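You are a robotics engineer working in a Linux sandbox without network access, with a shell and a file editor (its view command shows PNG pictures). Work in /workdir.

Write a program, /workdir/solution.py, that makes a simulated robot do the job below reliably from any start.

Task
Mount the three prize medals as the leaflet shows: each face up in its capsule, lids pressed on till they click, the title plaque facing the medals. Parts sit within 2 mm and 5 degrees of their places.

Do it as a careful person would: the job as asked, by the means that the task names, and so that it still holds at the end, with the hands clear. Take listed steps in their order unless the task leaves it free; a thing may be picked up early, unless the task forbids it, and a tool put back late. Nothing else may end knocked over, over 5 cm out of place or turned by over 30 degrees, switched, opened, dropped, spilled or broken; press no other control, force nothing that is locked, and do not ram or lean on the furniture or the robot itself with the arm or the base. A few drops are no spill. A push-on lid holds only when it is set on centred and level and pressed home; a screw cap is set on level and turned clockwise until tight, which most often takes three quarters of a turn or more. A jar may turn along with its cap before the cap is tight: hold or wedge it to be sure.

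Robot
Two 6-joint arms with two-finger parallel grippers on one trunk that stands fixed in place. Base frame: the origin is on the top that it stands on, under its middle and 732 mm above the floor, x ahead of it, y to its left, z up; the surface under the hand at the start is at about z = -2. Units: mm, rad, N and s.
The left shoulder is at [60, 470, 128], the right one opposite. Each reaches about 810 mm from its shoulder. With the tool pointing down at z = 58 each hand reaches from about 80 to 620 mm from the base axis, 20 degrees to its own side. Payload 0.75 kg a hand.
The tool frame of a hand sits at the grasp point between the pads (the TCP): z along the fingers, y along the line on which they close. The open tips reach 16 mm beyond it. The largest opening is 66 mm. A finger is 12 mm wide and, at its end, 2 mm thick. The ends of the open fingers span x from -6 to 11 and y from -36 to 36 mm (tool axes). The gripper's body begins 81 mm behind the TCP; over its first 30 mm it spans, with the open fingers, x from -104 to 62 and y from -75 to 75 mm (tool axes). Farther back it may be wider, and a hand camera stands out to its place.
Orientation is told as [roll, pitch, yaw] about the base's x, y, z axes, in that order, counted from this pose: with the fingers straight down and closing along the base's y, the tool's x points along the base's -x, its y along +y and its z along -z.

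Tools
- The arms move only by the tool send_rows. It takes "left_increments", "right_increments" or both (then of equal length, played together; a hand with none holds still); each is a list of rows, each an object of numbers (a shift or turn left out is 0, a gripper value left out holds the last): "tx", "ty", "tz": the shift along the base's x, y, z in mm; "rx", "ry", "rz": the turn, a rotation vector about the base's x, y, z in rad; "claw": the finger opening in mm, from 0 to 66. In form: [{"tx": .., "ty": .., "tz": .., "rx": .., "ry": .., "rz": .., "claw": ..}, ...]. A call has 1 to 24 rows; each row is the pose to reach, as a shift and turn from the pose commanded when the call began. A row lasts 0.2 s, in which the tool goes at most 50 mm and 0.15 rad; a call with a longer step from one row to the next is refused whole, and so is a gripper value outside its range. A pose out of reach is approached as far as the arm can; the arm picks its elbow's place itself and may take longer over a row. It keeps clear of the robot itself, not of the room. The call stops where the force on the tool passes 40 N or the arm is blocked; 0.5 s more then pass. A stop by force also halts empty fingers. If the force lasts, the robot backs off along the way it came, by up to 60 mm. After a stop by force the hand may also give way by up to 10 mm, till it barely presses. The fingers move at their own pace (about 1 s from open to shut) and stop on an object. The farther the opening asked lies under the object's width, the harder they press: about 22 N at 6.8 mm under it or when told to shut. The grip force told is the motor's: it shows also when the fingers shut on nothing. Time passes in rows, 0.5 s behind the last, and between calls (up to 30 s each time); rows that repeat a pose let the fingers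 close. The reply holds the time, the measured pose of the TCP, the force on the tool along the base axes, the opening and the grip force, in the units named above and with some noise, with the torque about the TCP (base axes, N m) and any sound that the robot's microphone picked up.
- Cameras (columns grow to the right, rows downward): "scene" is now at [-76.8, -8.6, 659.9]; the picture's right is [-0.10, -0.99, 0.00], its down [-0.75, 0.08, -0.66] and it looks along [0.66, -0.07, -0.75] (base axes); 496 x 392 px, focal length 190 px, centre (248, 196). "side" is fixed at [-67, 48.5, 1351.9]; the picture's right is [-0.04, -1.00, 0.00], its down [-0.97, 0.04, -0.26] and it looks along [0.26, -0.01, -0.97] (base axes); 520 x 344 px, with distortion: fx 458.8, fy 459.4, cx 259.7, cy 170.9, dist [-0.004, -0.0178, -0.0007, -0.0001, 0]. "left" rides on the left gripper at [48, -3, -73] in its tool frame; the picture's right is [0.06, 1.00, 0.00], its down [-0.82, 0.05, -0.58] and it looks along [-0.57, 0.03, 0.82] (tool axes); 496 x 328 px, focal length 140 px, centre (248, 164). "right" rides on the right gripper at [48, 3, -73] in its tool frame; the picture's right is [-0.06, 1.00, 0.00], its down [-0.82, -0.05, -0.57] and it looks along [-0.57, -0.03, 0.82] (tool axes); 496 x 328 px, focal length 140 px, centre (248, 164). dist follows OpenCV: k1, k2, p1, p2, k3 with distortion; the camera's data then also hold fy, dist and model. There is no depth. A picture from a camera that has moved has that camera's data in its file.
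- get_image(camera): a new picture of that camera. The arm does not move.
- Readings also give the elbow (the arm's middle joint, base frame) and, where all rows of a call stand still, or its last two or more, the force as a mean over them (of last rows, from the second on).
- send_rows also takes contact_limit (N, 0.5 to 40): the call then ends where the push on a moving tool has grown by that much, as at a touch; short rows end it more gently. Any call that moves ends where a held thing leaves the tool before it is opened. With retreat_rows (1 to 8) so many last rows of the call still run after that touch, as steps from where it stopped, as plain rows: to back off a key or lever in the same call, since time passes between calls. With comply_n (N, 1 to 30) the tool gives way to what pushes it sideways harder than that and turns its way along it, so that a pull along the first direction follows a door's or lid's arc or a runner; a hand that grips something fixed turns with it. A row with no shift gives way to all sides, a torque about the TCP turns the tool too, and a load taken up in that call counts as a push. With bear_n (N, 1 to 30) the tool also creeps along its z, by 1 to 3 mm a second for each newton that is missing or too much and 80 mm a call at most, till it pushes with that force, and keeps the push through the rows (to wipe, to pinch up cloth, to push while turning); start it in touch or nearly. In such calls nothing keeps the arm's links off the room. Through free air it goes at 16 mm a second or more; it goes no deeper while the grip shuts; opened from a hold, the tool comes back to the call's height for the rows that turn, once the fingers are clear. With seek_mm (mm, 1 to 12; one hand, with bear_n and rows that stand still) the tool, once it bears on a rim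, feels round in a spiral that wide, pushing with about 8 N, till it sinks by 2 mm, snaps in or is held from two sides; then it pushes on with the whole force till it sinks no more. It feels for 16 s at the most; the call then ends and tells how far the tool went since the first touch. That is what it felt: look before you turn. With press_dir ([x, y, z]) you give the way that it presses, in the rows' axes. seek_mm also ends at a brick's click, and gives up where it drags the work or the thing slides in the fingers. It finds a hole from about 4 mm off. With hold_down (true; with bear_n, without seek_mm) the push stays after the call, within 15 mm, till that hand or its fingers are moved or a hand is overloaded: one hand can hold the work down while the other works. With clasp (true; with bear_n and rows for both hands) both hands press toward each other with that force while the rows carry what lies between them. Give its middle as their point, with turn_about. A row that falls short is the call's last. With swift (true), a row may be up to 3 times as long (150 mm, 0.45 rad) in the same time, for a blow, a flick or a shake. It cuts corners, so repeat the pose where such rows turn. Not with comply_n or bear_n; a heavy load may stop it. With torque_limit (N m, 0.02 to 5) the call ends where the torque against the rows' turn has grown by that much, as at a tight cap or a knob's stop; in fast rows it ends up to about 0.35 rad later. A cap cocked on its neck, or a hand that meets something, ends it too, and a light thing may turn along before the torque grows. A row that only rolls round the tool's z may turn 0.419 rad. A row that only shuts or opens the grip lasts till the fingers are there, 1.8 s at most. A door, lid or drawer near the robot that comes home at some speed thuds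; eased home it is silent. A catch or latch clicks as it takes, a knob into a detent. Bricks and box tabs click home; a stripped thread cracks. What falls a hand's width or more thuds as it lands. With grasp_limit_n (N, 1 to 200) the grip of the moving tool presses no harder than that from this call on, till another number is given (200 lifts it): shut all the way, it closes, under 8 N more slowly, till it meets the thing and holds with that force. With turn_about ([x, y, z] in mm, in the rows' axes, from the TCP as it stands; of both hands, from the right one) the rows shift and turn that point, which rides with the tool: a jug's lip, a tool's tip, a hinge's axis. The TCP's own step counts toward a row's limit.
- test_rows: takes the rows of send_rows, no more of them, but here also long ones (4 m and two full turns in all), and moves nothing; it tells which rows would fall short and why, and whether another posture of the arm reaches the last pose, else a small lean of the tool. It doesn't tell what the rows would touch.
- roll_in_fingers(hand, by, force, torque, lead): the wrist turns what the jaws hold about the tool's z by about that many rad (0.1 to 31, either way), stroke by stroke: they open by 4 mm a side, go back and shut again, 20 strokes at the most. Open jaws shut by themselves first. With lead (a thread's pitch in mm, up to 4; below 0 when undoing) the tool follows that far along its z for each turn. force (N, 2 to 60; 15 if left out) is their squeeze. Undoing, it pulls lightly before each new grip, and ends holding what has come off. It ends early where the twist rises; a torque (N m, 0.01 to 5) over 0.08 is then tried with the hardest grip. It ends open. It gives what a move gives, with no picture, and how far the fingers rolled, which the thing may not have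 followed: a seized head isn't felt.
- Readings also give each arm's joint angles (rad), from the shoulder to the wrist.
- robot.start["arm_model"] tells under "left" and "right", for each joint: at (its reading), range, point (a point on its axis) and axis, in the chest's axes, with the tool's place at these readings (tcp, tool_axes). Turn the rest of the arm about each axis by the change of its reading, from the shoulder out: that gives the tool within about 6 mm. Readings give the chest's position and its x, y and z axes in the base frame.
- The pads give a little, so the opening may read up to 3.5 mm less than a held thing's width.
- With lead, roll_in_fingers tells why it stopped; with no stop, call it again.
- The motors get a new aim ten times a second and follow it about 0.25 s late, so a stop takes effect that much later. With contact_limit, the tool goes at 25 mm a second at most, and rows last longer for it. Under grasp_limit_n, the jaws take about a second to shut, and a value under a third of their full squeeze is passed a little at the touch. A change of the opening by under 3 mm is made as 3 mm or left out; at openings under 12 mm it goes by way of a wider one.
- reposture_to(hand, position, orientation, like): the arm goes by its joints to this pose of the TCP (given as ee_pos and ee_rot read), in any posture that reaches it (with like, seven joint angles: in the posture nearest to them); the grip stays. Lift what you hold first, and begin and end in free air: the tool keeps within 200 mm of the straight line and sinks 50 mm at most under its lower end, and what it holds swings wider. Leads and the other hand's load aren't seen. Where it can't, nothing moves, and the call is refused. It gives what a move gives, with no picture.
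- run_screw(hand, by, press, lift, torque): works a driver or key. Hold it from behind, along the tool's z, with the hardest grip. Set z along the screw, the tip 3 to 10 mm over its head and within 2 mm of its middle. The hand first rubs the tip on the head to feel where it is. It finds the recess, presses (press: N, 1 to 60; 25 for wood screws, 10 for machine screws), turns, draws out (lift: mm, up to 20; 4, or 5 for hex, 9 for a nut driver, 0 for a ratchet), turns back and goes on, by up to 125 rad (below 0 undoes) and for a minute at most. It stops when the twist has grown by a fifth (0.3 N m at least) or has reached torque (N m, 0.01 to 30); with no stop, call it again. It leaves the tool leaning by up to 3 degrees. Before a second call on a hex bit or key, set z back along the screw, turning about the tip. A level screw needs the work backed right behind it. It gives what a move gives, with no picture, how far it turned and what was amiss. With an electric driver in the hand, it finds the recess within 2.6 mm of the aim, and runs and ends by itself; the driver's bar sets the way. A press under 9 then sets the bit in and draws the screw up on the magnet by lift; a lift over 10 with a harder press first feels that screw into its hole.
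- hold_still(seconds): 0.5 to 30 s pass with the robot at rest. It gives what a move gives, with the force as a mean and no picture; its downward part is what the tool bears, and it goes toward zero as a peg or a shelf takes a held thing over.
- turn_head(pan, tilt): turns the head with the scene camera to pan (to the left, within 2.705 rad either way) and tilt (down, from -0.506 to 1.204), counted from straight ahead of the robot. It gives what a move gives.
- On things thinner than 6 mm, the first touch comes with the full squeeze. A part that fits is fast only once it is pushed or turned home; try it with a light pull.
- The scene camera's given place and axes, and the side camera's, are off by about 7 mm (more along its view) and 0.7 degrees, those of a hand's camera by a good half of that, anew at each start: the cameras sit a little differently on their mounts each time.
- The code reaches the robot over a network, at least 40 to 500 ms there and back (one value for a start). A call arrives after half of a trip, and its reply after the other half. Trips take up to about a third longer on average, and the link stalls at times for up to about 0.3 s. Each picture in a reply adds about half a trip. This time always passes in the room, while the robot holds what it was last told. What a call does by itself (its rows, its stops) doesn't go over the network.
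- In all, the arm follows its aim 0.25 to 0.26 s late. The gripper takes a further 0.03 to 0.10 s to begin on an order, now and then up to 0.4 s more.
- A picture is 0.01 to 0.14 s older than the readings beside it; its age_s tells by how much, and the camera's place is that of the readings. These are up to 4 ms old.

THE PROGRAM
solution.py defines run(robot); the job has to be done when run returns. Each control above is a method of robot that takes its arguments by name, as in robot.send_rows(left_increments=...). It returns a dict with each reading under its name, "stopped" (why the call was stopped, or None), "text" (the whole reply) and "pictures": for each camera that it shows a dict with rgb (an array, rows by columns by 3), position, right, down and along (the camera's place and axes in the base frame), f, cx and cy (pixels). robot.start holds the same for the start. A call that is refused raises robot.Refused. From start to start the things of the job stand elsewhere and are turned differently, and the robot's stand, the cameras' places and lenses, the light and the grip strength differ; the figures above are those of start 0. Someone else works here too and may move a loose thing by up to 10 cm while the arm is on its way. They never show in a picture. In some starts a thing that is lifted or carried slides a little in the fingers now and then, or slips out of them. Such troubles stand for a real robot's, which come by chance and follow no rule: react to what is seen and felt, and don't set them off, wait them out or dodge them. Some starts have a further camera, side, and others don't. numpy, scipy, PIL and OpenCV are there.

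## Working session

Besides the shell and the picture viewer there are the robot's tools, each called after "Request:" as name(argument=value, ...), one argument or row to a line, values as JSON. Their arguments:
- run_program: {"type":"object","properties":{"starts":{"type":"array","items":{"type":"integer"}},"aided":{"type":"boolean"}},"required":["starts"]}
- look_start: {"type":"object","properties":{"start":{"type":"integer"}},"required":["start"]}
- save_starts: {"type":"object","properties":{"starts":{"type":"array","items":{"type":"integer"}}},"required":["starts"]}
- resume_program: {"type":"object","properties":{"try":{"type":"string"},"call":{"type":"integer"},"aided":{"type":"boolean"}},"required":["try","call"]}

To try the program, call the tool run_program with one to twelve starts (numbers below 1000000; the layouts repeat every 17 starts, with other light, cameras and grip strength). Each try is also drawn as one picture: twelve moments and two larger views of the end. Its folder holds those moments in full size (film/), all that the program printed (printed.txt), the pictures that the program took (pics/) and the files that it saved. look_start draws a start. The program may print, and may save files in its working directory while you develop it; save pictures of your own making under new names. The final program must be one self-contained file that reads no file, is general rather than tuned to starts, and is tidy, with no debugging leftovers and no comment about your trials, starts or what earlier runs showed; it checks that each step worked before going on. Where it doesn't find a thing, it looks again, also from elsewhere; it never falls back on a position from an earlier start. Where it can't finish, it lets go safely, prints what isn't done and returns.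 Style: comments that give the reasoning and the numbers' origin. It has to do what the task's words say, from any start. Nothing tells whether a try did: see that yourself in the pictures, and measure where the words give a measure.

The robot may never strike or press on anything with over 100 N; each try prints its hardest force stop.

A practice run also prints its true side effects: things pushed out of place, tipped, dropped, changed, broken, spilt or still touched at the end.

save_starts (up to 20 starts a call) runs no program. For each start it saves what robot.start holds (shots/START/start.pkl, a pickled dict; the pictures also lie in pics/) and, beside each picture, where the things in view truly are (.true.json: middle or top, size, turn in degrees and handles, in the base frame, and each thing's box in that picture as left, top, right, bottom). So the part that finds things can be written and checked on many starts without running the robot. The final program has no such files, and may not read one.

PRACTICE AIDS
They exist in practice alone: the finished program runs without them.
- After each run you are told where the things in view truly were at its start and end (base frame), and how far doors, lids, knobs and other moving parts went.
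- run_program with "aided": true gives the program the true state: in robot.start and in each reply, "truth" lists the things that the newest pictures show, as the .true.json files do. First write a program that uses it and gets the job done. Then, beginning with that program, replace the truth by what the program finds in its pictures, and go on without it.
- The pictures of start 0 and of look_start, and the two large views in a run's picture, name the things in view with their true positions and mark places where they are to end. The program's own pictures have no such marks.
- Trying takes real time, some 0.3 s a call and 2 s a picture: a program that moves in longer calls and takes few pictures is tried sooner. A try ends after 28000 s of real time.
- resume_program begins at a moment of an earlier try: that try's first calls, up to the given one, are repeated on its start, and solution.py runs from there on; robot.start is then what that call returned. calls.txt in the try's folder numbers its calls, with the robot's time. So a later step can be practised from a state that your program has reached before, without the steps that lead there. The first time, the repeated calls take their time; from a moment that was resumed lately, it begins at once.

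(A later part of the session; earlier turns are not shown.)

```bash
cd /workdir && cat p2_vision.py
```

```text
# Weights on log R, G, B that rise across an edge toward the named side. Differences
# of logarithms do not depend on exposure or colour cast.
BLUE, GREEN, GOLD = (-0.5, -0.5, 1.0), (-1.0, 1.0, 0.0), (1.0, 0.0, -0.7)
RED, YELLOW, GREY = (0.9, -0.6, 0.0), (0.3, 0.5, -0.8), (-1.0, 0.4, 0.7)
LIGHT, DIM, DARK = (0.3, 0.2, 0.5), (-0.3, -0.2, -0.5), (-0.3, -0.4, -0.3)


class View:
    """A picture, and its camera's pose in the frame in which things are sought."""

    def __init__(self, picture):
        self.rgb = picture["rgb"].astype(np.float32)
        self.f = picture["f"]
        self.centre = np.array([picture["cx"], picture["cy"]]) - 0.5
        axes = np.array([picture["right"], picture["down"], picture["along"]]).T
        self.camera = pose(turn(turn_vector(axes)), picture["position"])
        self.clear = np.zeros(self.rgb.shape[:2], np.uint8)
        self.clear[3:-3, 3:-3] = 1

    def pixels(self, points):
        """Pixels of points that are given in the camera's frame."""
        return self.centre + self.f * points[..., :2] / np.maximum(points[..., 2:], 1.0)

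    def project(self, points):
        return self.pixels(apply(inv(self.camera), points))

    def sample(self, pixels, image=None, order=1):
        image = self.rgb if image is None else image
        grid = pixels.reshape(len(pixels), -1, 2).astype(np.float32)
        values = cv2.remap(image, grid, None, order, borderMode=cv2.BORDER_REPLICATE)
        return values.reshape(pixels.shape[:-1] + image.shape[2:])

    def sees(self, pixels):
        return self.sample(np.clip(pixels, -9, 9999), self.clear, cv2.INTER_NEAREST) > 0

    def hide(self, pixels, margin=3):
        """Mark the convex hull of these pixels as covered."""
        hull = cv2.convexHull(np.clip(pixels, -3000, 3000).round().astype(np.int32))
        cv2.fillConvexPoly(self.clear, hull, 0)
        cv2.polylines(self.clear, [hull], True, 0, 2 * margin)

    def find_edges(self, pixels, normals, signals, reach):
        """Offset along each normal of the best rising edge within reach, and its strength."""
        steps = np.arange(-reach - 3, reach + 3.01, 0.25)
        colours = self.sample(pixels[:, None] + normals[:, None] * steps[:, None], order=cv2.INTER_CUBIC)
        slope = gaussian_filter1d(colours, 2.5, axis=1, order=1) * 4
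        rise = (slope / (gaussian_filter1d(np.maximum(colours, 0), 6, axis=1) + 10) * signals[:, None]).sum(2)
        peaks = np.zeros_like(rise)
        peaks[:, 1:-1] = (rise[:, 1:-1] > rise[:, :-2]) & (rise[:, 1:-1] >= rise[:, 2:])
        score = rise * peaks * np.maximum(1 - 0.6 * (steps / reach) ** 2, 0) * (abs(steps) <= reach)
        best, rows = np.clip(score.argmax(1), 8, len(steps) - 9), np.arange(len(pixels))
        # The log signal picks the edge but leans to its darker side. The centre of the
        # plain colour slope within two pixels does not.
        window = best[:, None] + np.arange(-8, 9)
        change = np.maximum((slope[rows[:, None], window] * slope[rows, best][:, None]).sum(2), 0)
        change = np.maximum(change - 0.4 * change.max(1, keepdims=True), 0) + 1e-9
        return (steps[window] * change).sum(1) / change.sum(1), np.maximum(score[rows, best], 0)


# An outline is an array with a row for each point: position, tangent and the signal
# that is higher on the tangent's left, as seen from the camera.
def line(a, b, signal, count):
    a, b = np.array(a, float), np.array(b, float)
    along = (np.arange(count)[:, None] + 0.5) / count
    return np.hstack([a + (b - a) * along, np.tile(np.r_[unit(b - a), signal], (count, 1))])


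def ring(count):
    angles = np.arange(count) * 2 * np.pi / count
    return np.c_[np.cos(angles), np.sin(angles), np.zeros(count)]


def rectangle(x0, x1, y0, y1, near_z, far_z, eye, signal, counts):
    """A block's outline: at near_z where its side faces the eye, else at far_z."""
    corners = np.array([(x0, y0, 0), (x1, y0, 0), (x1, y1, 0), (x0, y1, 0)], float)
    rows = np.vstack([line(a, b, signal, count)
                      for a, b, count in zip(corners, np.roll(corners, -1, 0), counts * 2)])
    rows[:, 2] = np.where(((eye - rows[:, :3]) * np.cross(rows[:, 3:6], UP)).sum(1) > 0, near_z, far_z)
    return rows


def circle(centre, radius, near_z, far_z, eye, signal, count=48):
    """A cylinder's outline: at near_z where its outside faces the eye, else at far_z."""
    out = ring(count)
    points = np.r_[centre, 0] + radius * out
    points[:, 2] = np.where(((eye - points) * out).sum(1) > 0, near_z, far_z)
    return np.hstack([points, np.cross(UP, out), np.tile(signal, (count, 1))])


class Fit:
    """Gauss-Newton fit of outlines to the edges in pictures.

    Each term is (view, outline, place): outline(eye) gives the rows as seen from the
    eye, place(x) their pose in the camera's frame for the parameters x. prior is the
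    covariance of x about zero, and reaches are the shrinking search widths in pixels.
    """

    SIGMA = 0.5  # px; neighbouring points share their errors, so over twice the scatter
    WEAKEST = 0.025  # an edge's least rise in log intensity per pixel

    def __init__(self, terms, prior, reaches, start=0.0):
        self.x, self.covariance = np.zeros(len(prior)) + start, prior
        information = inv(prior)
        for reach in reaches:
            rows = [self.linearise(*term, reach) for term in terms]
            jacobian, offset, strength = (np.concatenate(column) for column in zip(*rows))
            found, step = strength > self.WEAKEST, np.zeros(len(self.x))
            for width in np.array([1, 0.5, 0.25, 0.25]) * max(reach, 2.4):
                weight = found / (1 + ((offset - jacobian @ step) / width) ** 2) ** 2
                weighted = jacobian.T * weight / max(self.SIGMA, reach / 5) ** 2
                self.covariance = inv(information + weighted @ jacobian)
                step = self.covariance @ (weighted @ offset - information @ self.x)
            self.x = self.x + step
        good = found & (abs(offset - jacobian @ step) < 0.8)
        self.good = np.split(good, np.cumsum([len(row[1]) for row in rows])[:-1])
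        self.hits, self.share = int(good.sum()), good.sum() / max(len(good), 12)
        self.strength = float((np.minimum(strength, 0.2) * good).sum() / max(len(good), 12))

    def linearise(self, view, outline, place, reach):
        placed = place(self.x)
        rows = outline(inv(placed)[:3, 3])
        points = apply(placed, rows[:, :3])
        visible = view.sees(view.pixels(points)) & (points[:, 2] > 15)
        if not visible.any():
            return np.zeros((0, len(self.x))), np.zeros(0), np.zeros(0)
        rows = rows[visible]
        pixels = view.pixels(points[visible])
        tangents = unit(view.pixels(apply(placed, rows[:, :3] + 0.1 * rows[:, 3:6])) - pixels)
        normals = np.c_[tangents[:, 1], -tangents[:, 0]]
        jacobian = [((view.pixels(apply(place(self.x + d), rows[:, :3])) - pixels) * normals).sum(1)
                    for d in np.eye(len(self.x)) * 1e-5]
        return (np.array(jacobian).T * 1e5, *view.find_edges(pixels, normals, rows[:, 6:], reach))


# Sizes in mm, in the stand's frame: its origin lies on the board under the stand's
# middle, x points to the slot, y to the left. They were measured from close pictures.
BOARD, STAND = (-79.0, 168.5, -309.0, 309.0), (-50.0, 50.0, -118.0, 118.0)
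FELT, SLOT_FRAME = (-46.3, 27.3, -114.5, 114.5), (32.0, 45.6, -48.8, 48.8)
TABLE_Z, PEG_Z, FLOOR_Z, FELT_Z, SLOT_Z = -14.0, 9.0, 16.0, 21.3, 26.0
SOCKETS = {"small": (-10.4, 76.0), "large": (-10.4, 0.0), "medium": (-10.4, -78.0)}
SOCKET_RADII = {"small": 19.6, "large": 26.6, "medium": 23.1}
SLOT, PEGS, PEG_RADIUS = (38.8, 0.0), ((110.0, -90.0, 0), (110.0, 0.0, 0), (110.0, 95.0, 0)), 7.5
FOAM = 11.7  # from a cup's underside to the foam that its medal lies on
PITCH = 2.5
PLACES = np.mgrid[-240:240:PITCH, -420:420:PITCH, 0:1][..., 0].transpose(1, 2, 0)  # where parts are sought


def inside(box, points):
    return (points[..., 0] > box[0]) & (points[..., 0] < box[1]) & (points[..., 1] > box[2]) & (points[..., 1] < box[3])


def ground(points):
    """The height of table, board, peg or stand under the points."""
    pegs = [norm((points - peg)[..., :2], axis=-1) < PEG_RADIUS for peg in PEGS]
    return np.select(pegs + [inside(box, points) for box in (SLOT_FRAME, FELT, STAND, BOARD)],
                     [PEG_Z] * 3 + [SLOT_Z, FELT_Z, FLOOR_Z, 0.0], TABLE_Z)


def stand_outline(eye):
    sockets = [circle(SOCKETS[size], SOCKET_RADII[size], FELT_Z, FLOOR_Z, eye, -np.array(BLUE), 36)
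               for size in SOCKETS]
    return np.vstack([rectangle(*FELT, FLOOR_Z, FELT_Z, eye, BLUE, (16, 38))] + sockets)


def crisp_outline(eye):
    """The stand's outline without the felt's sides where they face the eye: shadow and slot blur their foot."""
    rows = stand_outline(eye)
    facing = ((eye - rows[:, :3]) * np.cross(rows[:, 3:6], UP)).sum(1)
    limit = np.where(rows[:, 0] == FELT[1], 0.0, 0.2 * (eye[2] - FELT_Z))
    return rows[(facing < limit) | (rows[:, 8] < 0)]


def board_outline(eye):
    return rectangle(*BOARD, 0, 0, eye, GREEN, (16, 40))


def finger_outline(width):
    """Outer edge, end and inner edge of both fingers in the tool's frame."""
    edges = [((13.5, 12.65, -10), (8.42, 2.74, 14), 14), ((7.5, 0, 15.5), (-1, 0, 15.5), 7),
             ((-1.98, 0.04, 14), (-10.88, 2.57, -10), 14)]
    rows = []
    for a, b, count in edges:
        a, b = np.add(a, (0, width / 2, 0)), np.add(b, (0, width / 2, 0))
        rows += [line(a, b, DARK, count), line(b * (1, -1, 1), a * (1, -1, 1), DARK, count)]
    return np.vstack(rows)


def find_stand(view):
    """The stand's pose in the base frame from the scene camera, and the share of edges found."""
    def place(x):
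        return pose(turn((0, 0, x[3])), x[:3] + (300, 0, 10))

    terms = [(view, outline, lambda x: inv(view.camera) @ place(x)) for outline in (stand_outline, board_outline)]
    fits = [Fit(terms, np.diag([300, 300, 8, 0.3]) ** 2, (10, 6, 4, 2), (x, y, 0, 0))
            for x in range(-120, 121, 40) for y in range(-200, 201, 50)]
    best = max(fits, key=lambda fit: fit.hits)
    return place(best.x), best.share


class Part:
    """Something to be mounted. Its pose is that of the middle of its underside."""

    def __init__(self, kind, size, radius, height):
        self.kind, self.size, self.name = kind, size, f"{size} {kind}"
        self.radius, self.height = radius, height
        self.pose, self.missed_at = None, []
        self.handled = self.fell = self.seated = False  # fell: it has left the fingers and was not seen since
        self.face_down, self.flips = False, 0

    def lose(self):
        """It is not where it was thought to be."""
        self.missed_at.append(self.pose[:2, 3])
        self.pose = None

    def misses(self, placed):
        """How often it was sought there in vain."""
        return sum(norm(place - placed[:2, 3]) < 12 for place in self.missed_at)

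    def fit(self, views, guess, sigma, reaches, yaw=0.0, pivot=(0, 0, 0)):
        """Fit the outline near a guessed pose; sigma is in the part's axes, turned by yaw and set at pivot."""
        terms = [(view, lambda eye: self.outline(eye, guess), lambda x, seen=inv(view.camera) @ guess: seen @ nudge(x))
                 for view in views]
        spread = np.kron(np.eye(2), turn(yaw * UP)) * sigma
        spread[:3, 3:] = np.cross(pivot, spread[3:, 3:].T).T
        fit = Fit(terms, spread @ spread.T, reaches)
        fit.pose = guess @ nudge(fit.x)
        return fit

    def match(self, views, poses):
        """A quick score for each of many poses: how much the outline stands out from its sides."""
        total, weights = np.zeros(len(poses)), np.full(len(poses), 0.15)
        for view in views:
            distance, image = norm(poses[:, :3, 3] - view.camera[:3, 3], axis=1), np.log(view.rgb + 10)
            for chunk in np.array_split(np.arange(len(poses)), len(poses) // 4000 + 1):
                framed = (abs(view.project(poses[chunk, :3, 3]) - view.centre) < view.centre).all(1)
                chunk = chunk[framed & (distance[chunk] < 420)]
                if not len(chunk):
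                    continue
                rotations, places = poses[chunk, :3, :3], poses[chunk, :3, 3]
                on, off = self.probes(np.einsum("nij,ni->nj", rotations, view.camera[:3, 3] - places))
                points = [probes @ rotations.transpose(0, 2, 1) + places[:, None] for probes in on + off]
                pixels, signals = [view.project(p) for p in points], self.signal(points[-1])
                values = [(view.sample(p, image) * signals).sum(2) for p in pixels]
                contrast = np.min(values[:len(on)], 0) - np.max(values[len(on):], 0)
                weight = view.sees(pixels[-1]) * (250 / distance[chunk, None]) ** 2 / contrast.shape[1]
                total[chunk] += (np.clip(contrast, -0.1, 0.2) * weight).sum(1)
                weights[chunk] += weight.sum(1)
        return total / weights


class Disc(Part):
    """A cup, a medal, a lid, or the closed capsule that they make."""

    RADII = {"small": 19.0, "medium": 22.5, "large": 26.0}
    # What each kind adds to that radius, and its height.
    SHAPES = {"cup": (0.0, 17.0), "lid": (3.0, 9.0), "medal": (-3.0, 5.0), "capsule": (3.0, 19.5)}
    # The edges that show: distance inside the radius, height on the near and on the
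    # far side, and what lies inside. Cups and lids are clear but for a light band.
    EDGES = {"cup": [(2.55, 15.9, 11.2, DIM), (0.2, 11.2, 16.8, LIGHT)],
             "lid": [(2.8, 5.5, 0.5, DIM), (-0.1, 0.7, 5.3, LIGHT)],
             "medal": [(-0.1, 3.5, 3.4, RED)],
             "capsule": [(5.5, 13.5, 14.2, DIM), (0.15, 10.5, 16.7, LIGHT)]}
    LOOSE = (1.5, 0.09, 0.09, 0.001)  # sigma of height, lean and turn at rest; a circle does not show its turn

    def __init__(self, kind, size):
        super().__init__(kind, size, self.RADII[size] + self.SHAPES[kind][0], self.SHAPES[kind][1])
        self.edges, self.width = self.EDGES[kind], 2 * self.radius

    def signal(self, points):
        return LIGHT

    def outline(self, eye, placed):
        return np.vstack([circle((0, 0), self.radius - inset, near, far, eye, signal)
                          for inset, near, far, signal in self.edges])

    def hull(self, placed):
        return apply(placed, np.vstack([ring(16) * self.radius + UP * z for z in (0, self.height)]))

    def distance(self, points):
        """How far points in the part's frame lie beside it."""
        return norm(points[..., :2], axis=-1) - self.radius

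    def in_fingers(self, view, placed, yaw, pivot):
        """The pose of the held part, or None. It can slide along the pads, and pivot between them when touched."""
        if unit(apply(inv(placed), view.camera[:3, 3]))[2] < 0.4:  # seen nearly edge on, its rings merge
            return None
        firm, loose = (1.5, 0.3, 0.7, 0.004, 0.008, 0.004), (4, 0.3, 2.5, 0.006, 0.15, 0.004)
        fits = [self.fit([view], placed, sigma, reaches, yaw, pivot)
                for sigma, reaches in ((firm, (3, 2, 2)), (loose, (4, 3, 2, 2)), (loose, (10, 6, 3, 2, 2)))]
        fit = max(fits, key=lambda fit: fit.share + 0.08 * (fit is fits[0]))
        return fit.pose if fit.share > 0.5 else None

    def probes(self, eyes):
        """Points on the light band or the medal's face, and points beside it."""
        out = ring(24).astype(np.float32)
        facing = (eyes @ out.T > self.radius)[..., None]
        edges = [out * (self.radius - inset) + np.where(facing, near, far) * UP for inset, near, far, _ in self.edges]
        if len(edges) == 1:
            return [edges[0] - 2.5 * out, edges[0] - 9 * out], [edges[0] + 2.5 * out]
        return [(edges[0] + edges[1]) / 2], [edges[0] - 3 * out, edges[1] + 3 * out]

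    def resting(self, support):
        """How the part would lie at each place: flat, or with the lean that lets its middle down the farthest."""
        heights, places = support(PLACES).astype(np.float32), PLACES.astype(np.float32)
        cells = np.mgrid[-12:13, -12:13, 0:1][..., 0].transpose(1, 2, 0) * PITCH
        slopes = np.arange(0.1, 1.25, 0.07)
        leans = np.array([np.eye(3)] + [turn(axis * slope) for slope in slopes for axis in ring(12)])
        lowest, best = np.full(heights.shape, np.inf), np.zeros(heights.shape, int)
        for index, normal in enumerate(leans[:, :, 2]):
            gradient = np.float32(-normal / normal[2])
            footprint = np.uint8(np.hypot(norm(cells, axis=2), cells @ gradient) < self.radius)
            middle = cv2.dilate(heights - places @ gradient, footprint) + places @ gradient
            lower = middle < lowest - 0.1
            lowest[lower], best[lower] = middle[lower], index
        poses = np.tile(np.eye(4), (best.size, 1, 1))
        poses[:, :3, :3], poses[:, :3, 3] = leans[best.ravel()], (PLACES + lowest[..., None] * UP).reshape(-1, 3)
        return poses if self.kind == "lid" else np.vstack([poses, [level((*SOCKETS[self.size], FLOOR_Z))]])


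class Medal(Disc):
    """The large medal is gold, the medium one silver and the small one bronze."""

    def __init__(self, size):
        super().__init__("medal", size)
        self.face_down = None  # not known yet

    def signal(self, points):
        """All are redder than board and felt. The wooden table is redder still, but not as yellow, or not as grey."""
        return np.where(inside(BOARD, points)[..., None], RED, GREY if self.size == "medium" else YELLOW)

    def outline(self, eye, placed):
        rows = super().outline(eye, placed)
        return np.c_[rows[:, :6], self.signal(apply(placed, rows[:, :3]))]

    def resting(self, support):
        """Anywhere but over a socket, which looks like a medal."""
        poses = super().resting(support)
        return poses[np.min([norm(poses[:, :2, 3] - socket, axis=1) for socket in SOCKETS.values()], 0) > 14]


class Plaque(Part):
    """The title plaque, upright. Its text faces along its -x."""

    HALF = np.array([2.0, 44.4, 16.0])
    END = 43.7  # where the top face seems to end, its edges being rounded
    LOOSE = (0.3, 0.004, 0.01, 0.03)  # it stands on something level

    def __init__(self):
        super().__init__("plaque", "title", self.HALF[1], 2 * self.HALF[2])
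        self.width = 2 * self.HALF[0]

    def signal(self, points):
        return GOLD

    def outline(self, eye, placed):
        """The parts that stand out of the rack, whose wood has its colour, and show against the board."""
        x, y, _ = self.HALF
        rows = rectangle(-x, x, -y, y, 0, self.height, eye, -np.array(GREEN), (1, 50))
        return rows[(abs(rows[:, 1]) > 33) & (abs(rows[:, 1]) < 43)]

    def ends(self, view, placed):
        """Where the gold ends on the line along the top face, by the step between the 5 mm on either side."""
        along = np.arange(-80, 80.1, 0.25)
        pixels = view.project(apply(placed, along[:, None] * (0, 1, 0) + self.height * UP))
        step = np.convolve(np.log(view.sample(pixels) + 10) @ GOLD, np.repeat((1, 0, -1), (20, 1, 20)) / 20, "same")
        step *= abs(abs(along) - self.END) < 25
        ends = [(-side * step * (side * along > 0)).argmax() for side in (-1, 1)]
        return along[ends] if abs(step[ends]).min() > 0.15 else None

    def fit(self, views, guess, sigma, reaches):
        """In the view that shows it best, its sides give its place across and its turn, its ends its place along."""
        fits = [Part.fit(self, [view], guess, sigma, reaches) for view in views]
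        for view, fit in zip(views, fits):
            ends = self.ends(view, fit.pose)
            if ends is not None and abs(ends[1] - ends[0] - 2 * self.END) < 7:
                fit.pose = fit.pose @ pose(position=(0, ends.mean(), 0))
            else:
                fit.share = 0
        return max(fits, key=lambda fit: fit.share)

    def in_fingers(self, view, placed, yaw, pivot):
        """Slide and pivot the held plaque till its ends lie on the rays along which they are seen."""
        true = np.array([-self.END, self.END])
        for _ in range(3):
            ends, eye = self.ends(view, placed), apply(inv(placed), view.camera[:3, 3])
            if ends is None:
                return None
            lever = pivot[2] - self.height - true * (eye[1] - ends) / (eye[2] - self.height)
            slide, angle = np.linalg.solve(np.c_[(1, 1), lever], ends - true)
            placed = placed @ pose(turn((angle, 0, 0)), pivot + (0, slide, 0)) @ pose(position=-pivot)
        return placed

    def hull(self, placed):
        return apply(placed, np.array(list(itertools.product((-1, 1), (-1, 1), (0, 2)))) * self.HALF)

    def distance(self, points):
        return norm(np.maximum(abs(points[..., :2]) - self.HALF[:2], 0), axis=-1)

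    def probes(self, eyes):
        """Points along the top, and points on the board behind and before it, or beyond its ends."""
        on = np.float32([(0, y, 30) for y in (*np.linspace(-38, 38, 8), -40, -38, 38, 40)])
        beyond = [(0, y, 0) for y in (-12, -12, 12, 12)]
        return [on], [on + np.float32([side] * 8 + beyond) for side in ((10, 0, 0), (-18, 0, -30))]

    def resting(self, support):
        """Upright on board or table, away from their edges, which have its colour."""
        places = PLACES.reshape(-1, 3)
        heights = support(places[:, None] + ring(8) * 12)
        places = (places + heights[:, :1] * UP)[(np.ptp(heights, axis=1) == 0) & (heights[:, 0] <= 0)]
        poses = np.vstack([np.tile(pose(turn((0, 0, yaw))), (len(places), 1, 1)) for yaw in (-0.1, 0, 0.1)])
        poses[:, :3, 3] = np.tile(places, (3, 1))
        return poses


def fine_detail(image):
    return cv2.GaussianBlur(image, None, 0.8) - cv2.GaussianBlur(image, None, 3)


def engraving(size):
    """A medal's engraving at each whole degree of turn, 40 px to its radius, with its top (+x) up.

    As close pictures show it: dots 12 degrees apart at 0.78 of the radius but for a
    gap at the top, and a word at 0.47 of the radius over the middle and under it.
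    """
    face = np.zeros((400, 400), np.float32)
    for angle in np.radians(np.arange(30, 331, 12)):
        cv2.circle(face, (round(199.5 + 156 * np.sin(angle)), round(199.5 - 156 * np.cos(angle))), 9, 1, -1)
    rank, height = {"large": ("FIRST", 38), "medium": ("SECOND", 28), "small": ("THIRD", 34)}[size]
    for word, row, width, height in ((rank, 106, 154, height), ("FAIR", 295, 126, 38)):
        text = cv2.putText(np.zeros((80, 400), np.uint8), word, (5, 60), cv2.FONT_HERSHEY_TRIPLEX, 2, 255, 5)
        x, y, w, h = cv2.boundingRect(text)
        face[row - height // 2:row + height // 2, 200 - width // 2:200 + width // 2] = (
            cv2.resize(text[y:y + h, x:x + w], (width, height)) / 255)
    face = fine_detail(cv2.resize(face, (80, 80), interpolation=cv2.INTER_AREA))
    face *= np.hypot(*np.mgrid[-39.5:40, -39.5:40]) < 34
    faces = np.array([cv2.warpAffine(face, cv2.getRotationMatrix2D((39.5, 39.5), degrees, 1), (80, 80),
                                     flags=cv2.INTER_CUBIC).ravel() for degrees in range(360)])
    return unit(faces - faces.mean(0))  # what is the same at every turn tells nothing


def turn_scores(view, medal, placed):
    """How well a dark engraving matches the medal at each whole degree of turn, within 4 px of its place."""
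    grid = np.mgrid[43.5:-44:-1, 43.5:-44:-1, 0:1].reshape(3, 88, 88).transpose(1, 2, 0) * medal.radius / 40
    pixels = view.project(apply(placed, grid + medal.height * UP))
    image = fine_detail(np.log(np.maximum(view.sample(pixels, order=cv2.INTER_CUBIC).sum(2), 0) + 30))
    image = np.tanh(image / (3 * image[24:64, 24:64].std() + 1e-3)) * view.sees(pixels) / 20  # tames the glints
    windows = np.lib.stride_tricks.sliding_window_view(image, (80, 80)).reshape(-1, 6400)
    return (-windows @ engraving(medal.size).T).max(0)
```

```bash
cd /workdir && sed -n 476,500p p4_job.py && cat p3_arm.py && cat rec.py dev.py
```

```text
            left = self.hover(arm, aim, arm.held, 3, limits)
            if part.kind == "medal":  # it drops the last bit, for the tips must stay off the rim
                arm.sink(min(left + 4.5, arm.tips_z() - mouth - 0.4))
                arm.slide(slide)
                expected = mouth + 1.5
            else:
                arm.sink(left + self.SLANT[part.kind] + 0.5)
                note('  bite', (arm.tool() @ arm.held)[:3, 3] - goal[:3, 3], 'F', arm.force)  #D
                arm.slide(slide)
                note('  slid', (arm.tool() @ arm.held)[:3, 3] - goal[:3, 3], 'of', slide, 'F', arm.force)  #D
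                arm.sink(mouth - seat[2] + 4)
                # With one edge caught a disc gets half way. The plaque is safe once one end is in the slot.
                expected = seat[2] + (0.8 if part.kind == "plaque" else 0.35) * (mouth - seat[2])
            self.check_hold(arm)
            view = self.look(arm)
            part.pose = view.tool @ arm.held
            note('  sunk', part.pose[:3, 3] - seat, 'tips', arm.tips_z(), 'F', arm.force, *versus(self, part)); keep('sunk', view, rim(part, part.pose, view))  #D
            if part.pose[2, 3] < expected:
                self.release(arm)
                part.pose, part.fell = level(seat, spin), True
                return
            arm.move(shifted(arm.tool(), 12 * UP), speed=8)
        raise Trouble("it does not go into its seat")

    def easiest(self, point, opening, yaw=None, twist=0.0):


TIPS = np.array([3.3, 0.0, 15.5])  # the point between the fingers' ends, in the tool's frame


def hand(point, yaw, lean=0.0):
    """The tool's pose with its tips at a point; with a positive lean it points ahead."""
    return pose(turn(yaw * UP) @ turn((0, -lean, 0)) @ DOWN, point) @ pose(position=-TIPS)


class Trouble(Exception):
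    """A step did not work out."""


class Hopeless(Exception):
    """Trying again will not help."""


class Arm:
    """One arm with its camera. All poses are true ones, in the stand's frame.

    The readings are off by degrees, so a Kalman filter learns the errors from the
    pictures. Its state: six joint offsets, the camera's seat on the hand (6), the
    base against the board (4), the board against the stand (3), and each joint's
    play, which is new after every move.
    """

    SIGMA = np.array([0.012, 0.015, 0.015, 0.05, 0.05, 0.06] + [4, 4, 8] + [0.007] * 3 + [10, 10, 10, 0.02]
                     + [0.7, 0.7, 0.003] + [0.0007, 0.001, 0.001, 0.002, 0.004, 0.002])
    # Measured on the arm: a joint stops short of its command by BAND (rad), shoulder
    # and elbow give way by SAG (rad per mm of lever to the wrist), and each joint is
    # a spring of STIFFNESS (N mm per rad).
    BAND = np.array([4.3, 10.5, 7.5, 2.2, 1.7, 4]) * 1e-3
    SAG = np.array([0, 41e-6, 35e-6, 0, 0, 0])
    STIFFNESS = np.array([43, 170, 150, 10, 37, 10]) * 1e3

    def __init__(self, robot, side):
        self.robot, self.side, self.sign = robot, side, 1 if side == "left" else -1
        self.model = Kinematics(robot.start, side)
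        self.clicks = 0
        self.read(robot.start)
        self.nominal_mount = inv(self.model.forward(self.q)) @ View(robot.start["pictures"][side]).camera
        self.base, self.state, self.covariance = np.eye(4), np.zeros(25), np.diag(self.SIGMA ** 2)
        self.command, self.trim, self.parked = None, np.zeros(6), False
        rest = pose(DOWN, (290, self.sign * 430, 240))
        self.rest = self.model.inverse(rest, self.model.posture(rest))
        self.part, self.held, self.grip_yaw = None, None, 0.0

    def read(self, reply):
        """Joint angles from the readings, each weighted by its noise."""
        self.width, self.squeeze = reply[self.side + "_gripper_width"], reply[self.side + "_finger_force"]
        self.force = np.array(reply[self.side + "_force"])
        self.clicks += "snap" in str(reply.get("heard"))
        q = np.array(reply[self.side + "_joint angles"])[Kinematics.JOINTS]
        rotation = Rotation.from_euler("xyz", reply[self.side + "_ee_rot"]).as_matrix() @ DOWN
        tool, jacobian = self.model.jacobian(q)
        weights = np.repeat([1 / 0.1, 1 / 0.003], 3)
        error = gap(tool, pose(rotation, reply[self.side + "_ee_pos"])) * weights
        self.q = q + np.linalg.lstsq(np.vstack([jacobian * weights[:, None], np.eye(6) / 0.001]),
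                                     np.r_[error, np.zeros(6)], rcond=None)[0]

    def board(self, state):
        return level((state[16], state[17], 0), state[18])

    def frame(self, state):
        return self.board(state) @ level(state[12:15], state[15]) @ self.base

    def mount(self, state):
        return self.nominal_mount @ nudge(state[6:12])

    def tool(self, q=None, state=None):
        q, state = self.q if q is None else q, self.state if state is None else state
        return self.frame(state) @ self.model.forward(q + state[:6] + state[19:])

    def tips_z(self):
        """The height of the fingertips' lowest corner."""
        return apply(self.tool(), [(x, 0, TIPS[2]) for x in (-1.0, 7.5)])[:, 2].min()

    def bearing(self, point):
        """The direction from the shoulder to a point."""
        way = point - apply(self.frame(self.state), self.model.points[0])
        return np.arctan2(way[1], way[0])

    def joints(self, target, near=None):
        """The joint readings at which the tool truly has this pose."""
        target = inv(self.frame(self.state)) @ target
        q = self.model.inverse(target, self.model.posture(target) if near is None else near)
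        if q is not None:
            q = q - self.state[:6] - self.state[19:]
        if q is None or (q < self.model.limits[:, 0] + 0.04).any() or (q > self.model.limits[:, 1] - 0.04).any():
            raise Trouble("out of reach")
        return q

    def picture(self):
        view = View(self.robot.get_image(camera=self.side)["pictures"][self.side])
        view.q, view.width = self.model.inverse(view.camera @ inv(self.nominal_mount), self.q), self.width
        if view.q is None:
            view.q = self.q
        return view

    def fit_mount(self, views):
        """Find the camera's seat from the outline of the open fingers."""
        rows, view = finger_outline(views[0].width), views[0]
        darkness = np.mean([np.log(view.rgb + 10) @ np.float32(DARK) for view in views], 0)
        points = apply(inv(self.nominal_mount), rows[:, :3])
        along = unit(view.pixels(apply(inv(self.nominal_mount), rows[:, :3] + rows[:, 3:6])) - view.pixels(points))
        inward = along[:, ::-1] * (1, -1)
        shifts = np.mgrid[-10:10.1:0.75, -10:10.1:0.75, -21:21.1:1.5].reshape(3, -1).T
        pixels = view.pixels(points - shifts[:, None])
        contrast = view.sample(pixels + inward, darkness) - view.sample(pixels - inward, darkness)
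        start = np.zeros(25)
        start[6:9] = shifts[np.clip(contrast, -0.1, 0.3).mean(1).argmax()]
        terms = [(view, lambda eye: rows, lambda x: inv(self.mount(x))) for view in views]
        fit = Fit(terms, np.diag(self.SIGMA ** 2), (3, 2, 2), start)
        note(self.side, 'mount', fit.share, fit.x[6:9])  #D
        if fit.share < 0.45:
            raise Trouble("the fingers do not show")
        self.state, self.covariance = fit.x, fit.covariance

    def learn(self, views):
        """Start the filter. The edges may lie 50 px off as yet, so guesses are tried till one suits all views.

        With the right one, over 80 % of the edges are found; with one that suits the first view alone, about 55 %.
        """
        self.fit_mount(views)
        prior, tried = (self.state, self.covariance), []

        def agreement(guess):
            self.state, self.covariance = copy.deepcopy(prior)
            if self.locate(views[0], guess=guess) < 0.6:
                return 0
            return np.mean([self.locate(view) for view in views[1:] + views[:1]])

        for guess in np.random.default_rng(0).multivariate_normal(np.zeros(25), self.covariance, 200):
            tried.append((agreement(guess), guess))
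            if tried[-1][0] > 0.78:
                note('  learnt', len(tried), tried[-1][0])  #D
                return
        if agreement(max(tried, key=lambda trial: trial[0])[1]) < 0.5:
            raise Trouble("the hand's camera does not find the stand")

    def locate(self, view, covered=(), guess=None):
        """Correct the filter by the edges of stand and board, and give the view its true pose.

        Returns the share of the edges that were found.
        """
        self.state[19:], self.covariance[19:], self.covariance[:, 19:] = 0, 0, 0
        self.covariance[19:, 19:] = np.diag(self.SIGMA[19:] ** 2)
        self.covariance[:6, :6] += np.eye(6) * 0.0004 ** 2
        mount = self.mount(self.state)
        for side in (1, -1):
            finger = view.pixels(apply(inv(mount), [(x, side * (view.width / 2 + y), z) for x, y, z in
                                                    ((8.5, 0, 15.5), (-1.5, 0, 15.5), (-20, 4, -35))]))
            edge = view.centre[0] + side * 300
            view.hide(np.vstack([finger, (edge, finger[0, 1] + 20), (edge, 400), (finger[2, 0], 400)]), 2)
        view.camera, unhidden = self.tool(view.q) @ mount, view.clear.copy()
        for points in covered:
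            view.hide(view.project(points), 2)

        def stand(x):
            return inv(self.tool(view.q, self.state + x) @ self.mount(self.state + x))

        terms = [(view, crisp_outline, stand), (view, board_outline, lambda x: stand(x) @ self.board(self.state + x))]
        fit = (Fit(terms, self.covariance, (8, 4, 2, 2)) if guess is None else
               Fit(terms, self.covariance, (24, 16, 8, 4, 2, 2), guess))
        view.info = [(int(g.sum()), len(g)) for g in fit.good]  #D
        if fit.hits > 25 and fit.share > 0.5:
            self.state, self.covariance = self.state + fit.x, fit.covariance
        view.tool, view.clear = self.tool(view.q), unhidden
        view.camera = view.tool @ self.mount(self.state)
        return fit.share

    def allow_shift(self):
        """Stand and board are loose: after a touch, let the filter find them anew."""
        for index, sigma in ((12, 0.3), (13, 0.3), (15, 0.001), (16, 1.0), (17, 1.0), (18, 0.008)):
            self.covariance[index, index] += sigma ** 2

    def sag(self, q):
        _, points, axes = self.model.chain(q)
        return self.SAG * (np.cross(points[4] - points, -UP) * axes).sum(1)

    def sync(self, q):
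        """Rows count from the last command, which no reading tells. This sets it outright."""
        command = q - self.sag(q)
        target = self.model.forward(command)
        self.read(self.robot.reposture_to(
            hand=self.side, position=target[:3, 3].tolist(), like=np.insert(command, 2, 0).tolist(),
            orientation=Rotation.from_matrix(target[:3, :3] @ DOWN).as_euler("xyz").tolist()))
        self.command = command

    def rows(self, commands, **more):
        origin = self.model.forward(self.command)
        rows = [dict(zip(("tx", "ty", "tz", "rx", "ry", "rz"), gap(origin, self.model.forward(q)).tolist()), **more)
                for q in commands]
        return {self.side + "_increments": rows}

    def keeps_clear(self, target):
        """Near its shoulder the hand may meet the robot's own body. The robot is asked, with 10 mm to spare."""
        way = (target[:3, 3] - apply(self.frame(self.state), self.model.points[0])) * (1, 1, 0)
        if norm(way) > 260:
            return True
        commands = [self.joints(shifted(target, z * UP - 10 * unit(way))) for z in (70, 0)]
        return "short" not in self.robot.test_rows(**self.rows(commands))["text"]

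    def send(self, commands, claw=None, **options):
        """Play joint commands as rows, with more between them where a step is too long for one row."""
        path = []
        for a, b in zip([self.command] + commands, commands):
            way = gap(self.model.forward(a), self.model.forward(b))
            path += list(np.linspace(a, b, int(max(norm(way[:3]) / 45, norm(way[3:]) / 0.14)) + 2)[1:])
        fingers = {} if claw is None else {"claw": float(claw)}
        for first in range(0, len(path), 24):
            commands = path[first:first + 24]
            reply = self.robot.send_rows(**self.rows(commands, **fingers), **options)
            self.read(reply)
            self.command, self.parked = commands[-1], False
            if reply["stopped"] or "out of reach" in reply["text"]:
                self.command = None
                raise Trouble(f"the arm stopped: {reply['stopped'] or 'out of reach'}")

    def leg(self, q, target, speed):
        """Postures from q to a pose, easing in and out: on the straight line, or by the joints where it fails."""
        start, path = self.tool(q), [q]
        way = gap(start, target)
        count = int(1.3 * max(norm(way[:3]), 290 * norm(way[3:])) / speed) + 2
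        shares = np.arange(1, count + 1) / count
        shares -= 0.3 * np.sin(2 * np.pi * shares) / (2 * np.pi)
        try:
            for step in shares[:, None] * way:
                path.append(self.joints(pose(turn(step[3:]) @ start[:3, :3], start[:3, 3] + step[:3]), path[-1]))
            return path[1:]
        except Trouble:
            return list(q + shares[:, None] * (self.joints(target) - q))

    def move(self, *targets, claw=None, speed=32.0):
        """Go through the poses, with sag and friction offset."""
        path = [self.q]
        for target in targets:
            path += self.leg(path[-1], target, speed)
        commands = [q - self.sag(q) + np.clip((q - before) / 1e-3, -1, 1) * self.BAND
                    for before, q in zip(path, path[1:])]
        self.send(commands + commands[-1:], claw)
        if norm(gap(self.tool(), targets[-1])[:3]) > 15:
            self.command = None
            raise Trouble("the arm fell short")

    def settle(self, target, rise, gain):
        """Come down on a pose the same way each time, so that friction repeats and can be trimmed."""
        q = self.joints(target, self.q)
        up = self.joints(shifted(target, rise * UP), q) - q
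        aside = np.array([0.006, 0, 0, 0.008, 0, 0.012])  # joints that a descent leaves still come from one side
        band, end = np.where(aside > 0, 1, -np.sign(up)) * self.BAND, q - self.sag(q) + self.trim
        top = end + up - band
        self.send([top, top - aside, top - aside, top + 2 * band * (aside > 0)]
                  + [end + up * left + band for left in (0.75, 0.5, 0.25, 0, 0, 0)])
        self.miss = q - self.q  #D
        self.trim = np.clip(self.trim + gain * (q - self.q), -0.02, 0.02)

    def sink_line(self, point):
        """How a point on the hand moves for each mm that the shoulder lowers it."""
        _, points, axes = self.model.chain(self.q)
        frame = self.frame(self.state)
        way = np.cross(frame[:3, :3] @ axes[1], point - apply(frame, points[1]))
        return way / -way[2]

    def sink(self, depth):
        """Lower the tool by the shoulder alone, so that the other joints stay where they stuck."""
        step = np.eye(6)[1] * depth / -self.model.jacobian(self.q)[1][2, 1]
        count = int(abs(depth) / 2.5) + 1
        self.send([self.command + step * min(k / count, 1) for k in range(1, count + 2)])

    def slide(self, shift, twist=0.0):
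        """Move the tips sideways and turn them about the vertical by the wrist alone, which keeps their height."""
        tool, jacobian = self.model.jacobian(self.q)
        jacobian[:3] += np.cross(jacobian[3:].T, tool[:3, :3] @ TIPS).T
        step = np.linalg.solve(jacobian[[0, 1, 5], 3:], np.r_[(shift @ self.frame(self.state)[:3, :3])[:2], twist])
        step = np.r_[0, 0, 0, step + np.clip(step / 0.004, -1, 1) * self.BAND[3:]]
        self.send([self.command + step * share for share in (0.5, 1, 1)])

    def push(self, q, force):
        """Bear straight down from the posture q. A command that merely lay deeper would also push sideways."""
        give = -force * self.model.jacobian(q)[1][2] / self.STIFFNESS
        command = q - self.sag(q) + give + np.clip(give / 0.02, -1, 1) * self.BAND
        self.send([(self.command + command) / 2, command, command])

    def grip(self, claw, force=200, ease=0.0):
        """Move the fingers with the joints unloaded; a joint on the verge of sliding would jump."""
        rest = self.q - self.sag(self.q) - ease * self.BAND * np.eye(6)[1]
        self.send([rest] * 2)
        self.send([rest], claw, grasp_limit_n=force)

    def rise(self, height, speed=15.0):
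        """Up till the tips are at least this high: straight, or by the shoulder alone if the arm is stretched."""
        lift = height - apply(self.tool(), TIPS)[2]
        if lift > 4 and self.q[2] < 0.65:
            self.sink(-lift)
        elif lift > 4:
            self.move(shifted(self.tool(), lift * UP), speed=speed)

    def park(self):
        if not self.parked:
            self.rise(70)
            self.move(self.tool(self.rest), claw=66)
            self.parked = True

    def regain(self):
        """A stop resets the commands of both arms. Take command again.

        The arm that was stopped first rises, and before that lets go of what it is not meant to lift.
        """
        if self.command is None:
            rows = [{"claw": 66}] * (not self.part and self.squeeze > 2 and self.width > 20)
            rows += [{"tz": z} for z in (8, 16, 24, 32)]
            self.read(self.robot.send_rows(**{self.side + "_increments": rows}))
        self.sync(self.q)


import pickle, traceback, time
NOTES = []
class Rec:
    def __init__(s, robot):
        s._r = robot; s.start = robot.start; s.Refused = robot.Refused; s.calls = []; s.truth = {}; s.tn = {}; s.S = None; s.job = None
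        s._t(robot.start)
    def _t(s, r):
        for t in r.get('truth') or []: s.truth[t['name']] = t; s.tn[t['name']] = len(s.calls)
    def __getattr__(s, n):
        def f(**k):
            r = getattr(s._r, n)(**k); s.calls.append((n, k, {a: b for a, b in r.items() if a != 'pictures'})); s._t(r)
            if r.get('heard') or r.get('stopped'): note('   !!', n, r.get('heard'), r.get('stopped'))
            if 'out of reach' in r.get('text', '') and n != 'test_rows': note('   !!', [l[:200] for l in r['text'].split('\n') if 'out of reach' in l])
            return r
        return f
REC = [None]
def note(*a):
    np.set_printoptions(precision=1, suppress=True, linewidth=250)
    with open('notes.txt', 'a') as f: print(len(REC[0].calls), *['%.2f' % x if isinstance(x, float) else x for x in a], file=f)
def keep(tag, view, *sets, **k):
    d = dict(view.__dict__, rgb=cv2.imencode('.png', view.rgb.astype(np.uint8))[1], clear=cv2.imencode('.png', view.clear)[1])
    R = REC[0]; J = R.job
    NOTES.append(dict(tag=tag, n=len(R.calls), view=d, sets=[view.project(s) for s in sets], truth=dict(R.truth), S=R.S,
                      poses={p.name: p.pose for p in J.parts}, held=[(a.part.name, a.held.copy(), a.grip_yaw) for a in J.arms if a.part], **k))
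def rim(part, placed, view):
    return apply(placed, part.outline(apply(inv(placed), view.camera[:3, 3]), placed)[:, :3])
def tname(p):
    return 'title plaque' if p.kind == 'plaque' else dict(small='bronze', medium='silver', large='gold')[p.size] + ' prize medal' if p.kind == 'medal' else f'{p.size} capsule {p.kind}'.replace('capsule capsule', 'capsule cup')
def versus(job, part, placed=None):
    R = REC[0]; T = R.truth; placed = part.pose if placed is None else placed
    out = ['at', placed[:3, 3], 't%.1f' % (tilt(placed) * 57.3)]
    if R.S is None and all(k + ' prize medal' in T for k in ('gold', 'silver', 'bronze')):
        m = np.array([T[k + ' prize medal']['centre'] for k in ('gold', 'silver', 'bronze')]); d = m[1] - m[0]
        Q = turn([0, 0, (np.arctan2(d[1], d[0]) - np.pi / 2 + np.radians(T['gold prize medal']['yaw'] + 90)) / 2]); R.S = pose(Q, m.mean(0) - Q @ [110, 5 / 3, 11.4]); R.yaw0 = T['gold prize medal']['yaw']
    t = T.get(tname(part))
    if t and R.S is not None:
        out += ['TRUE' if R.tn[tname(part)] == len(R.calls) else 'old', apply(inv(R.S), t['centre']) - placed[:3, 2] * (8.5 if part.kind == 'capsule' else part.height / 2), 't%d' % t['tilt']] + (['y%d' % (t['yaw'] - R.yaw0)] if part.kind in ('medal', 'plaque') else [])
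    return out
_run = run
def run(robot):
    REC[0] = R = Rec(robot); t0 = time.time()
    try: _run(R)
    except Exception: note(traceback.format_exc()); print(traceback.format_exc()[-600:])
    note('END real', time.time() - t0, 'cpu', time.process_time())
    pickle.dump(dict(start=robot.start, calls=R.calls), open('log.pkl', 'wb'))
    for i in range(0, len(NOTES), 60): pickle.dump(NOTES[i:i + 60], open('views%02d.pkl' % (i // 60), 'wb'))
import pickle,glob,sys
for f in ('p1_geom.py','p2_vision.py'): exec(open(f).read())
from mont import mont
from scipy.optimize import least_squares
np.set_printoptions(precision=2,suppress=True,linewidth=170)
TAB=pickle.load(open('tab.pkl','rb'))
def rpose(r,h): return pose(Rotation.from_euler('xyz',r[h+'_ee_rot']).as_matrix()@DOWN,r[h+'_ee_pos'])
def layout(f): return TAB[int(f.split('start')[1].split('/')[0])%17]
def standpose(T):
    m=np.array([T[k+' prize medal']['centre'] for k in('gold','silver','bronze')]); p=np.array(T['title plaque']['centre'])
    yaw=np.radians(T['title plaque']['yaw']+90); R=turn([0,0,yaw])
    return pose(R,m.mean(0)-R@[110,5/3,11.4])
def draw(view,sets,box=None,k=3):
    im=view.rgb.astype(np.uint8); x0,y0,x1,y1=box or (0,0,496,328)
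    im=cv2.warpAffine(im,np.array([[k,0,(-x0+.5)*k-.5],[0,k,(-y0+.5)*k-.5]],float),(int((x1-x0)*k),int((y1-y0)*k)),flags=cv2.INTER_CUBIC)
    for uv,c in zip(sets,[(255,255,0),(0,255,255),(255,0,255),(255,0,0)]*9):
        for u in uv:
            if abs(u).max()<2e3: cv2.circle(im,tuple(np.round(((u-[x0,y0]+.5)*k-.5)*16).astype(int).tolist()),14,c,-1,cv2.LINE_AA,4)
    return im
exec(open('p3_arm.py').read())
class Fake:
    def __init__(s,start): s.start=start
def loadcal():
    O={}
    for k,V in pickle.load(open('cal.pkl','rb')).items():
        O[k]=[]
        for d in V:
            v=View.__new__(View); v.__dict__.update(d); v.rgb=v.rgb.astype(np.float32); O[k].append(v)
    return O
def crop(v,p,sets=(),half=42,size=380):
    u=v.project(np.array(p,float)); return draw(v,sets,(u[0]-half,u[1]-half,u[0]+half,u[1]+half),size/2/half)[:size-1,:size-1]
def rect(v,o,a,b,na,nb,k=8,grid=10):
    A,B=np.meshgrid(np.arange(na*k)/k,np.arange(nb*k)/k); P=np.array(o)+A[...,None]*np.array(a)+B[...,None]*np.array(b)
    return np.clip(v.sample(v.project(P),order=cv2.INTER_CUBIC),0,255)
def load(run):
    f=sorted(glob.glob('runs/%s/log.pkl'%run) or glob.glob('runs/%s*/log.pkl'%run))[-1]; d=pickle.load(open(f,'rb'))
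    d['notes']=sum((pickle.load(open(g,'rb')) for g in sorted(glob.glob(f[:-7]+'views*.pkl'))),[])
    for n in d['notes']:
        v=View.__new__(View); v.__dict__.update(n['view']); v.rgb=cv2.imdecode(v.rgb,-1).astype(np.float32); v.clear=cv2.imdecode(v.clear,-1); n['v']=v
    return d
def note(*a): print(*['%.2f' % x if isinstance(x, float) else x for x in a])
def keep(*a,**k): pass
def rim(part, placed, view): return apply(placed, part.outline(apply(inv(placed), view.camera[:3, 3]), placed)[:, :3])
def versus(job,part,placed=None): return [(part.pose if placed is None else placed)[:3,3]]
exec(open('p4_job.py').read())
def tname(p): return 'title plaque' if p.kind=='plaque' else dict(small='bronze',medium='silver',large='gold')[p.size]+' prize medal' if p.kind=='medal' else f'{p.size} capsule {p.kind}'.replace('capsule capsule', 'capsule cup')
def mkpart(name): return Plaque() if 'plaque' in name else Medal(name.split()[0]) if 'medal' in name else Disc(*name.split()[::-1])
def true_pos(n,part,P): return apply(inv(n['S']),n['truth'][tname(part)]['centre'])-P[:3,2]*(8.5 if part.kind == 'capsule' else part.height / 2)
import json
def pics(run,cam):
    return [dict(json.load(open(f[:-3]+'json')),rgb=cv2.imread(f)[...,::-1]) for f in sorted(glob.glob('runs/%s/pics/*%s.png'%(run,cam)))]
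def calviews(run,side):
    d=pickle.load(open('runs/%s/log.pkl'%run,'rb')); arm=Arm(Fake(d['start']),side)
    arm.base=inv(find_stand(View(pics(run,'scene')[1]))[0]); V=[]; q=arm.rest
    for p in pics(run,side)[1:6]:
        v=View(p); v.q=q=arm.model.inverse(v.camera@inv(arm.nominal_mount),q); v.width=66; V.append(v)
    return arm,V
def plq(tags):
    for f in sorted(glob.glob('keep/plq*.pkl')):
        for n in pickle.load(open(f,'rb')):
            if n['tag'] in tags:
                v=View.__new__(View); v.__dict__.update(n['view']); v.rgb=cv2.imdecode(v.rgb,-1).astype(np.float32); v.clear=cv2.imdecode(v.clear,-1); n['v']=v; yield n
```

```bash
cd /workdir && cat z3.py; echo ------; cat x3.py; echo ------; cat t9.py; echo -----; cat t10.py; ls keep runs | head -80
```

```text
exec(open('dev.py').read())
P=Plaque(); R=[]
for m in plq(['held']):
    v=m['v']; p0=v.tool@m['h0']; p1=v.tool@m['held'][0][1]; t=m['truth']['title plaque']['tilt']
    e=P.ends(v,p0); e=np.array([np.nan]*2) if e is None else e-(-43.7,43.7)
    R.append(np.r_[(p0[:3,3]-true_pos(m,P,p0))[1:],tilt(p0)*57.3-t,(p1[:3,3]-true_pos(m,P,p1))[1:],tilt(p1)*57.3-t,e])
    if abs(R[-1][:6]).max()>3.5: print(m['run'],m['n'],R[-1].round(1))
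R=np.array(R); print(len(R)); print(np.nanmedian(R,0)); print(np.nanpercentile(abs(R-np.nanmedian(R,0)),68,axis=0));print(np.nanpercentile(abs(R-np.nanmedian(R,0)),95,axis=0))
------
exec(open('dev.py').read())
d=load(sys.argv[1]); P=mkpart(sys.argv[2]); ims=[]
for m in d['notes']:
    if int(sys.argv[3])<=m['n']<=int(sys.argv[4]) and tname(P) in m['truth']:
        v=m['v']; c=apply(inv(m['S']),m['truth'][tname(P)]['centre'])
        if v.sees(v.project(c[None]))[0]:
            im=crop(v,c,[],140*50/norm(v.camera[:3,3]-c),380); cv2.putText(im,'%d %s'%(m['n'],m['tag']),(20,12),0,.4,(255,255,255)); ims.append(im)
mont(ims[:int(sys.argv[6]) if len(sys.argv)>6 else 8],sys.argv[5] if len(sys.argv)>5 else 'v/a.png',4,1)
------
# offline: all searches after slips/moves
exec(open('dev.py').read())
import re,time
if sys.argv[1]=='old':
    for f in ('p2_vision.py','p4_job.py'): exec(open('old/v8/'+f).read())
for f in sorted(sum((glob.glob('runs/%s*/notes.txt'%a) for a in sys.argv[2:]),[])):
    r=f.split('/')[1]; ev=re.findall(r'^(\d+) TROUBLE (\w+ \w+) .*(?:left the tool|not in the fingers|not where it was)',open(f).read(),re.M)
    if not ev: continue
    d=load(r)
    for k,name in ev:
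        N=[]; 
        for n in d['notes']:
            if n['n']>int(k):
                if n['tag']!='search': break
                N.append(n)
        if not N: continue
        J=Job(Fake(d['start']))
        for p in J.parts:
            p.pose=N[0]['poses'][p.name]
        for p in J.parts:
            p.seated=p.pose is not None and p.kind!='plaque' and norm(p.pose[:2,3]-SOCKETS[p.size])<4
        P=[p for p in J.parts if p.name==name][0]; P.pose=None; t0=time.time(); out=[]
        for M in [N[:1]]+[N[:4]]*(len(N)>1)+[N[:7]]*(len(N)>4)+[N]*(len(N)>7):
            C=sorted(J.candidates(P,[n['v'] for n in M]),key=lambda c:-c[0])[:2]
            out.append('%d: '%len(M)+' '.join('%.2f/%.2f/%.0fmm t%d'%(v,f.share,norm(f.pose[:3,3]-true_pos(N[-1],P,f.pose)),tilt(f.pose)*57.3) for v,p,f in C))
        print(r[9:],name,'t%d'%N[-1]['truth'][tname(P)]['tilt'],' | '.join(out),'%.0fs'%(time.time()-t0),flush=True)
-----
# offline: replay find() on the search views after each loss
exec(open('dev.py').read())
import re,time
note=lambda *a:got.append(a)
for f in sorted(sum((glob.glob('runs/%s*/notes.txt'%a) for a in sys.argv[1:]),[])):
    r=f.split('/')[1]; ev=re.findall(r'^(\d+) TROUBLE (\w+ \w+) .*(?:left the tool|not in the fingers|not where it was)',open(f).read(),re.M)
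    if not ev or not glob.glob('runs/%s/views*'%r): continue
    d=load(r); out=[]
    for k,name in ev:
        N=[]
        for n in d['notes']:
            if n['n']>int(k):
                if n['tag']!='search': break
                N.append(n)
        if not N: continue
        J=Job(Fake(d['start']))
        for p in J.parts: p.pose=N[0]['poses'][p.name]
        for p in J.parts: p.seated=bool(p.pose is not None and p.kind!='plaque' and norm(p.pose[:2,3]-SOCKETS[p.size])<4)
        P=[p for p in J.parts if p.name==name][0]; P.pose=None
        for m in sorted({1,min(5,len(N)),min(9,len(N)),min(21,len(N))}):
            got=[]; J.find([n['v'] for n in N[:m]],[P],J.FAIR if m>5 else J.STRONG)
            if P.pose is not None: break
        e=norm(P.pose[:3,3]-true_pos(N[-1],P,P.pose)) if P.pose is not None else -1
        out.append('%s%s:%d/%d'%(P.size[0],P.kind[0],m,len(N))+('' if 0<=e<5 else ' !!%.0fmm t%d'%(e,N[-1]['truth'][tname(P)]['tilt'])))
    print(r,*out,flush=True)
keep:
035_start202
035_start208
035_start209
plq00.pkl
plq01.pkl
plq02.pkl
plq03.pkl
plq04.pkl
plq05.pkl
plq06.pkl
plq07.pkl
plq08.pkl
plq09.pkl

runs:
023_start100
023_start101
023_start102
023_start103
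023_start104
023_start105
023_start106
023_start107
023_start108
023_start109
023_start110
023_start111
024_start112
024_start113
024_start114
024_start115
024_start116
024_start117
024_start118
024_start119
024_start120
024_start121
024_start122
024_start123
025_start124
025_start125
025_start126
025_start127
025_start128
025_start129
025_start130
025_start131
025_start132
025_start133
025_start134
025_start135
026_start136
026_start137
026_start138
026_start139
026_start140
026_start141
026_start142
026_start143
026_start144
026_start145
026_start146
026_start147
027_start139
027_start146
027_start148
027_start149
027_start150
027_start151
027_start152
027_start153
027_start154
027_start155
027_start156
027_start157
028_start149
028_start152
029_start149
029_start152
```

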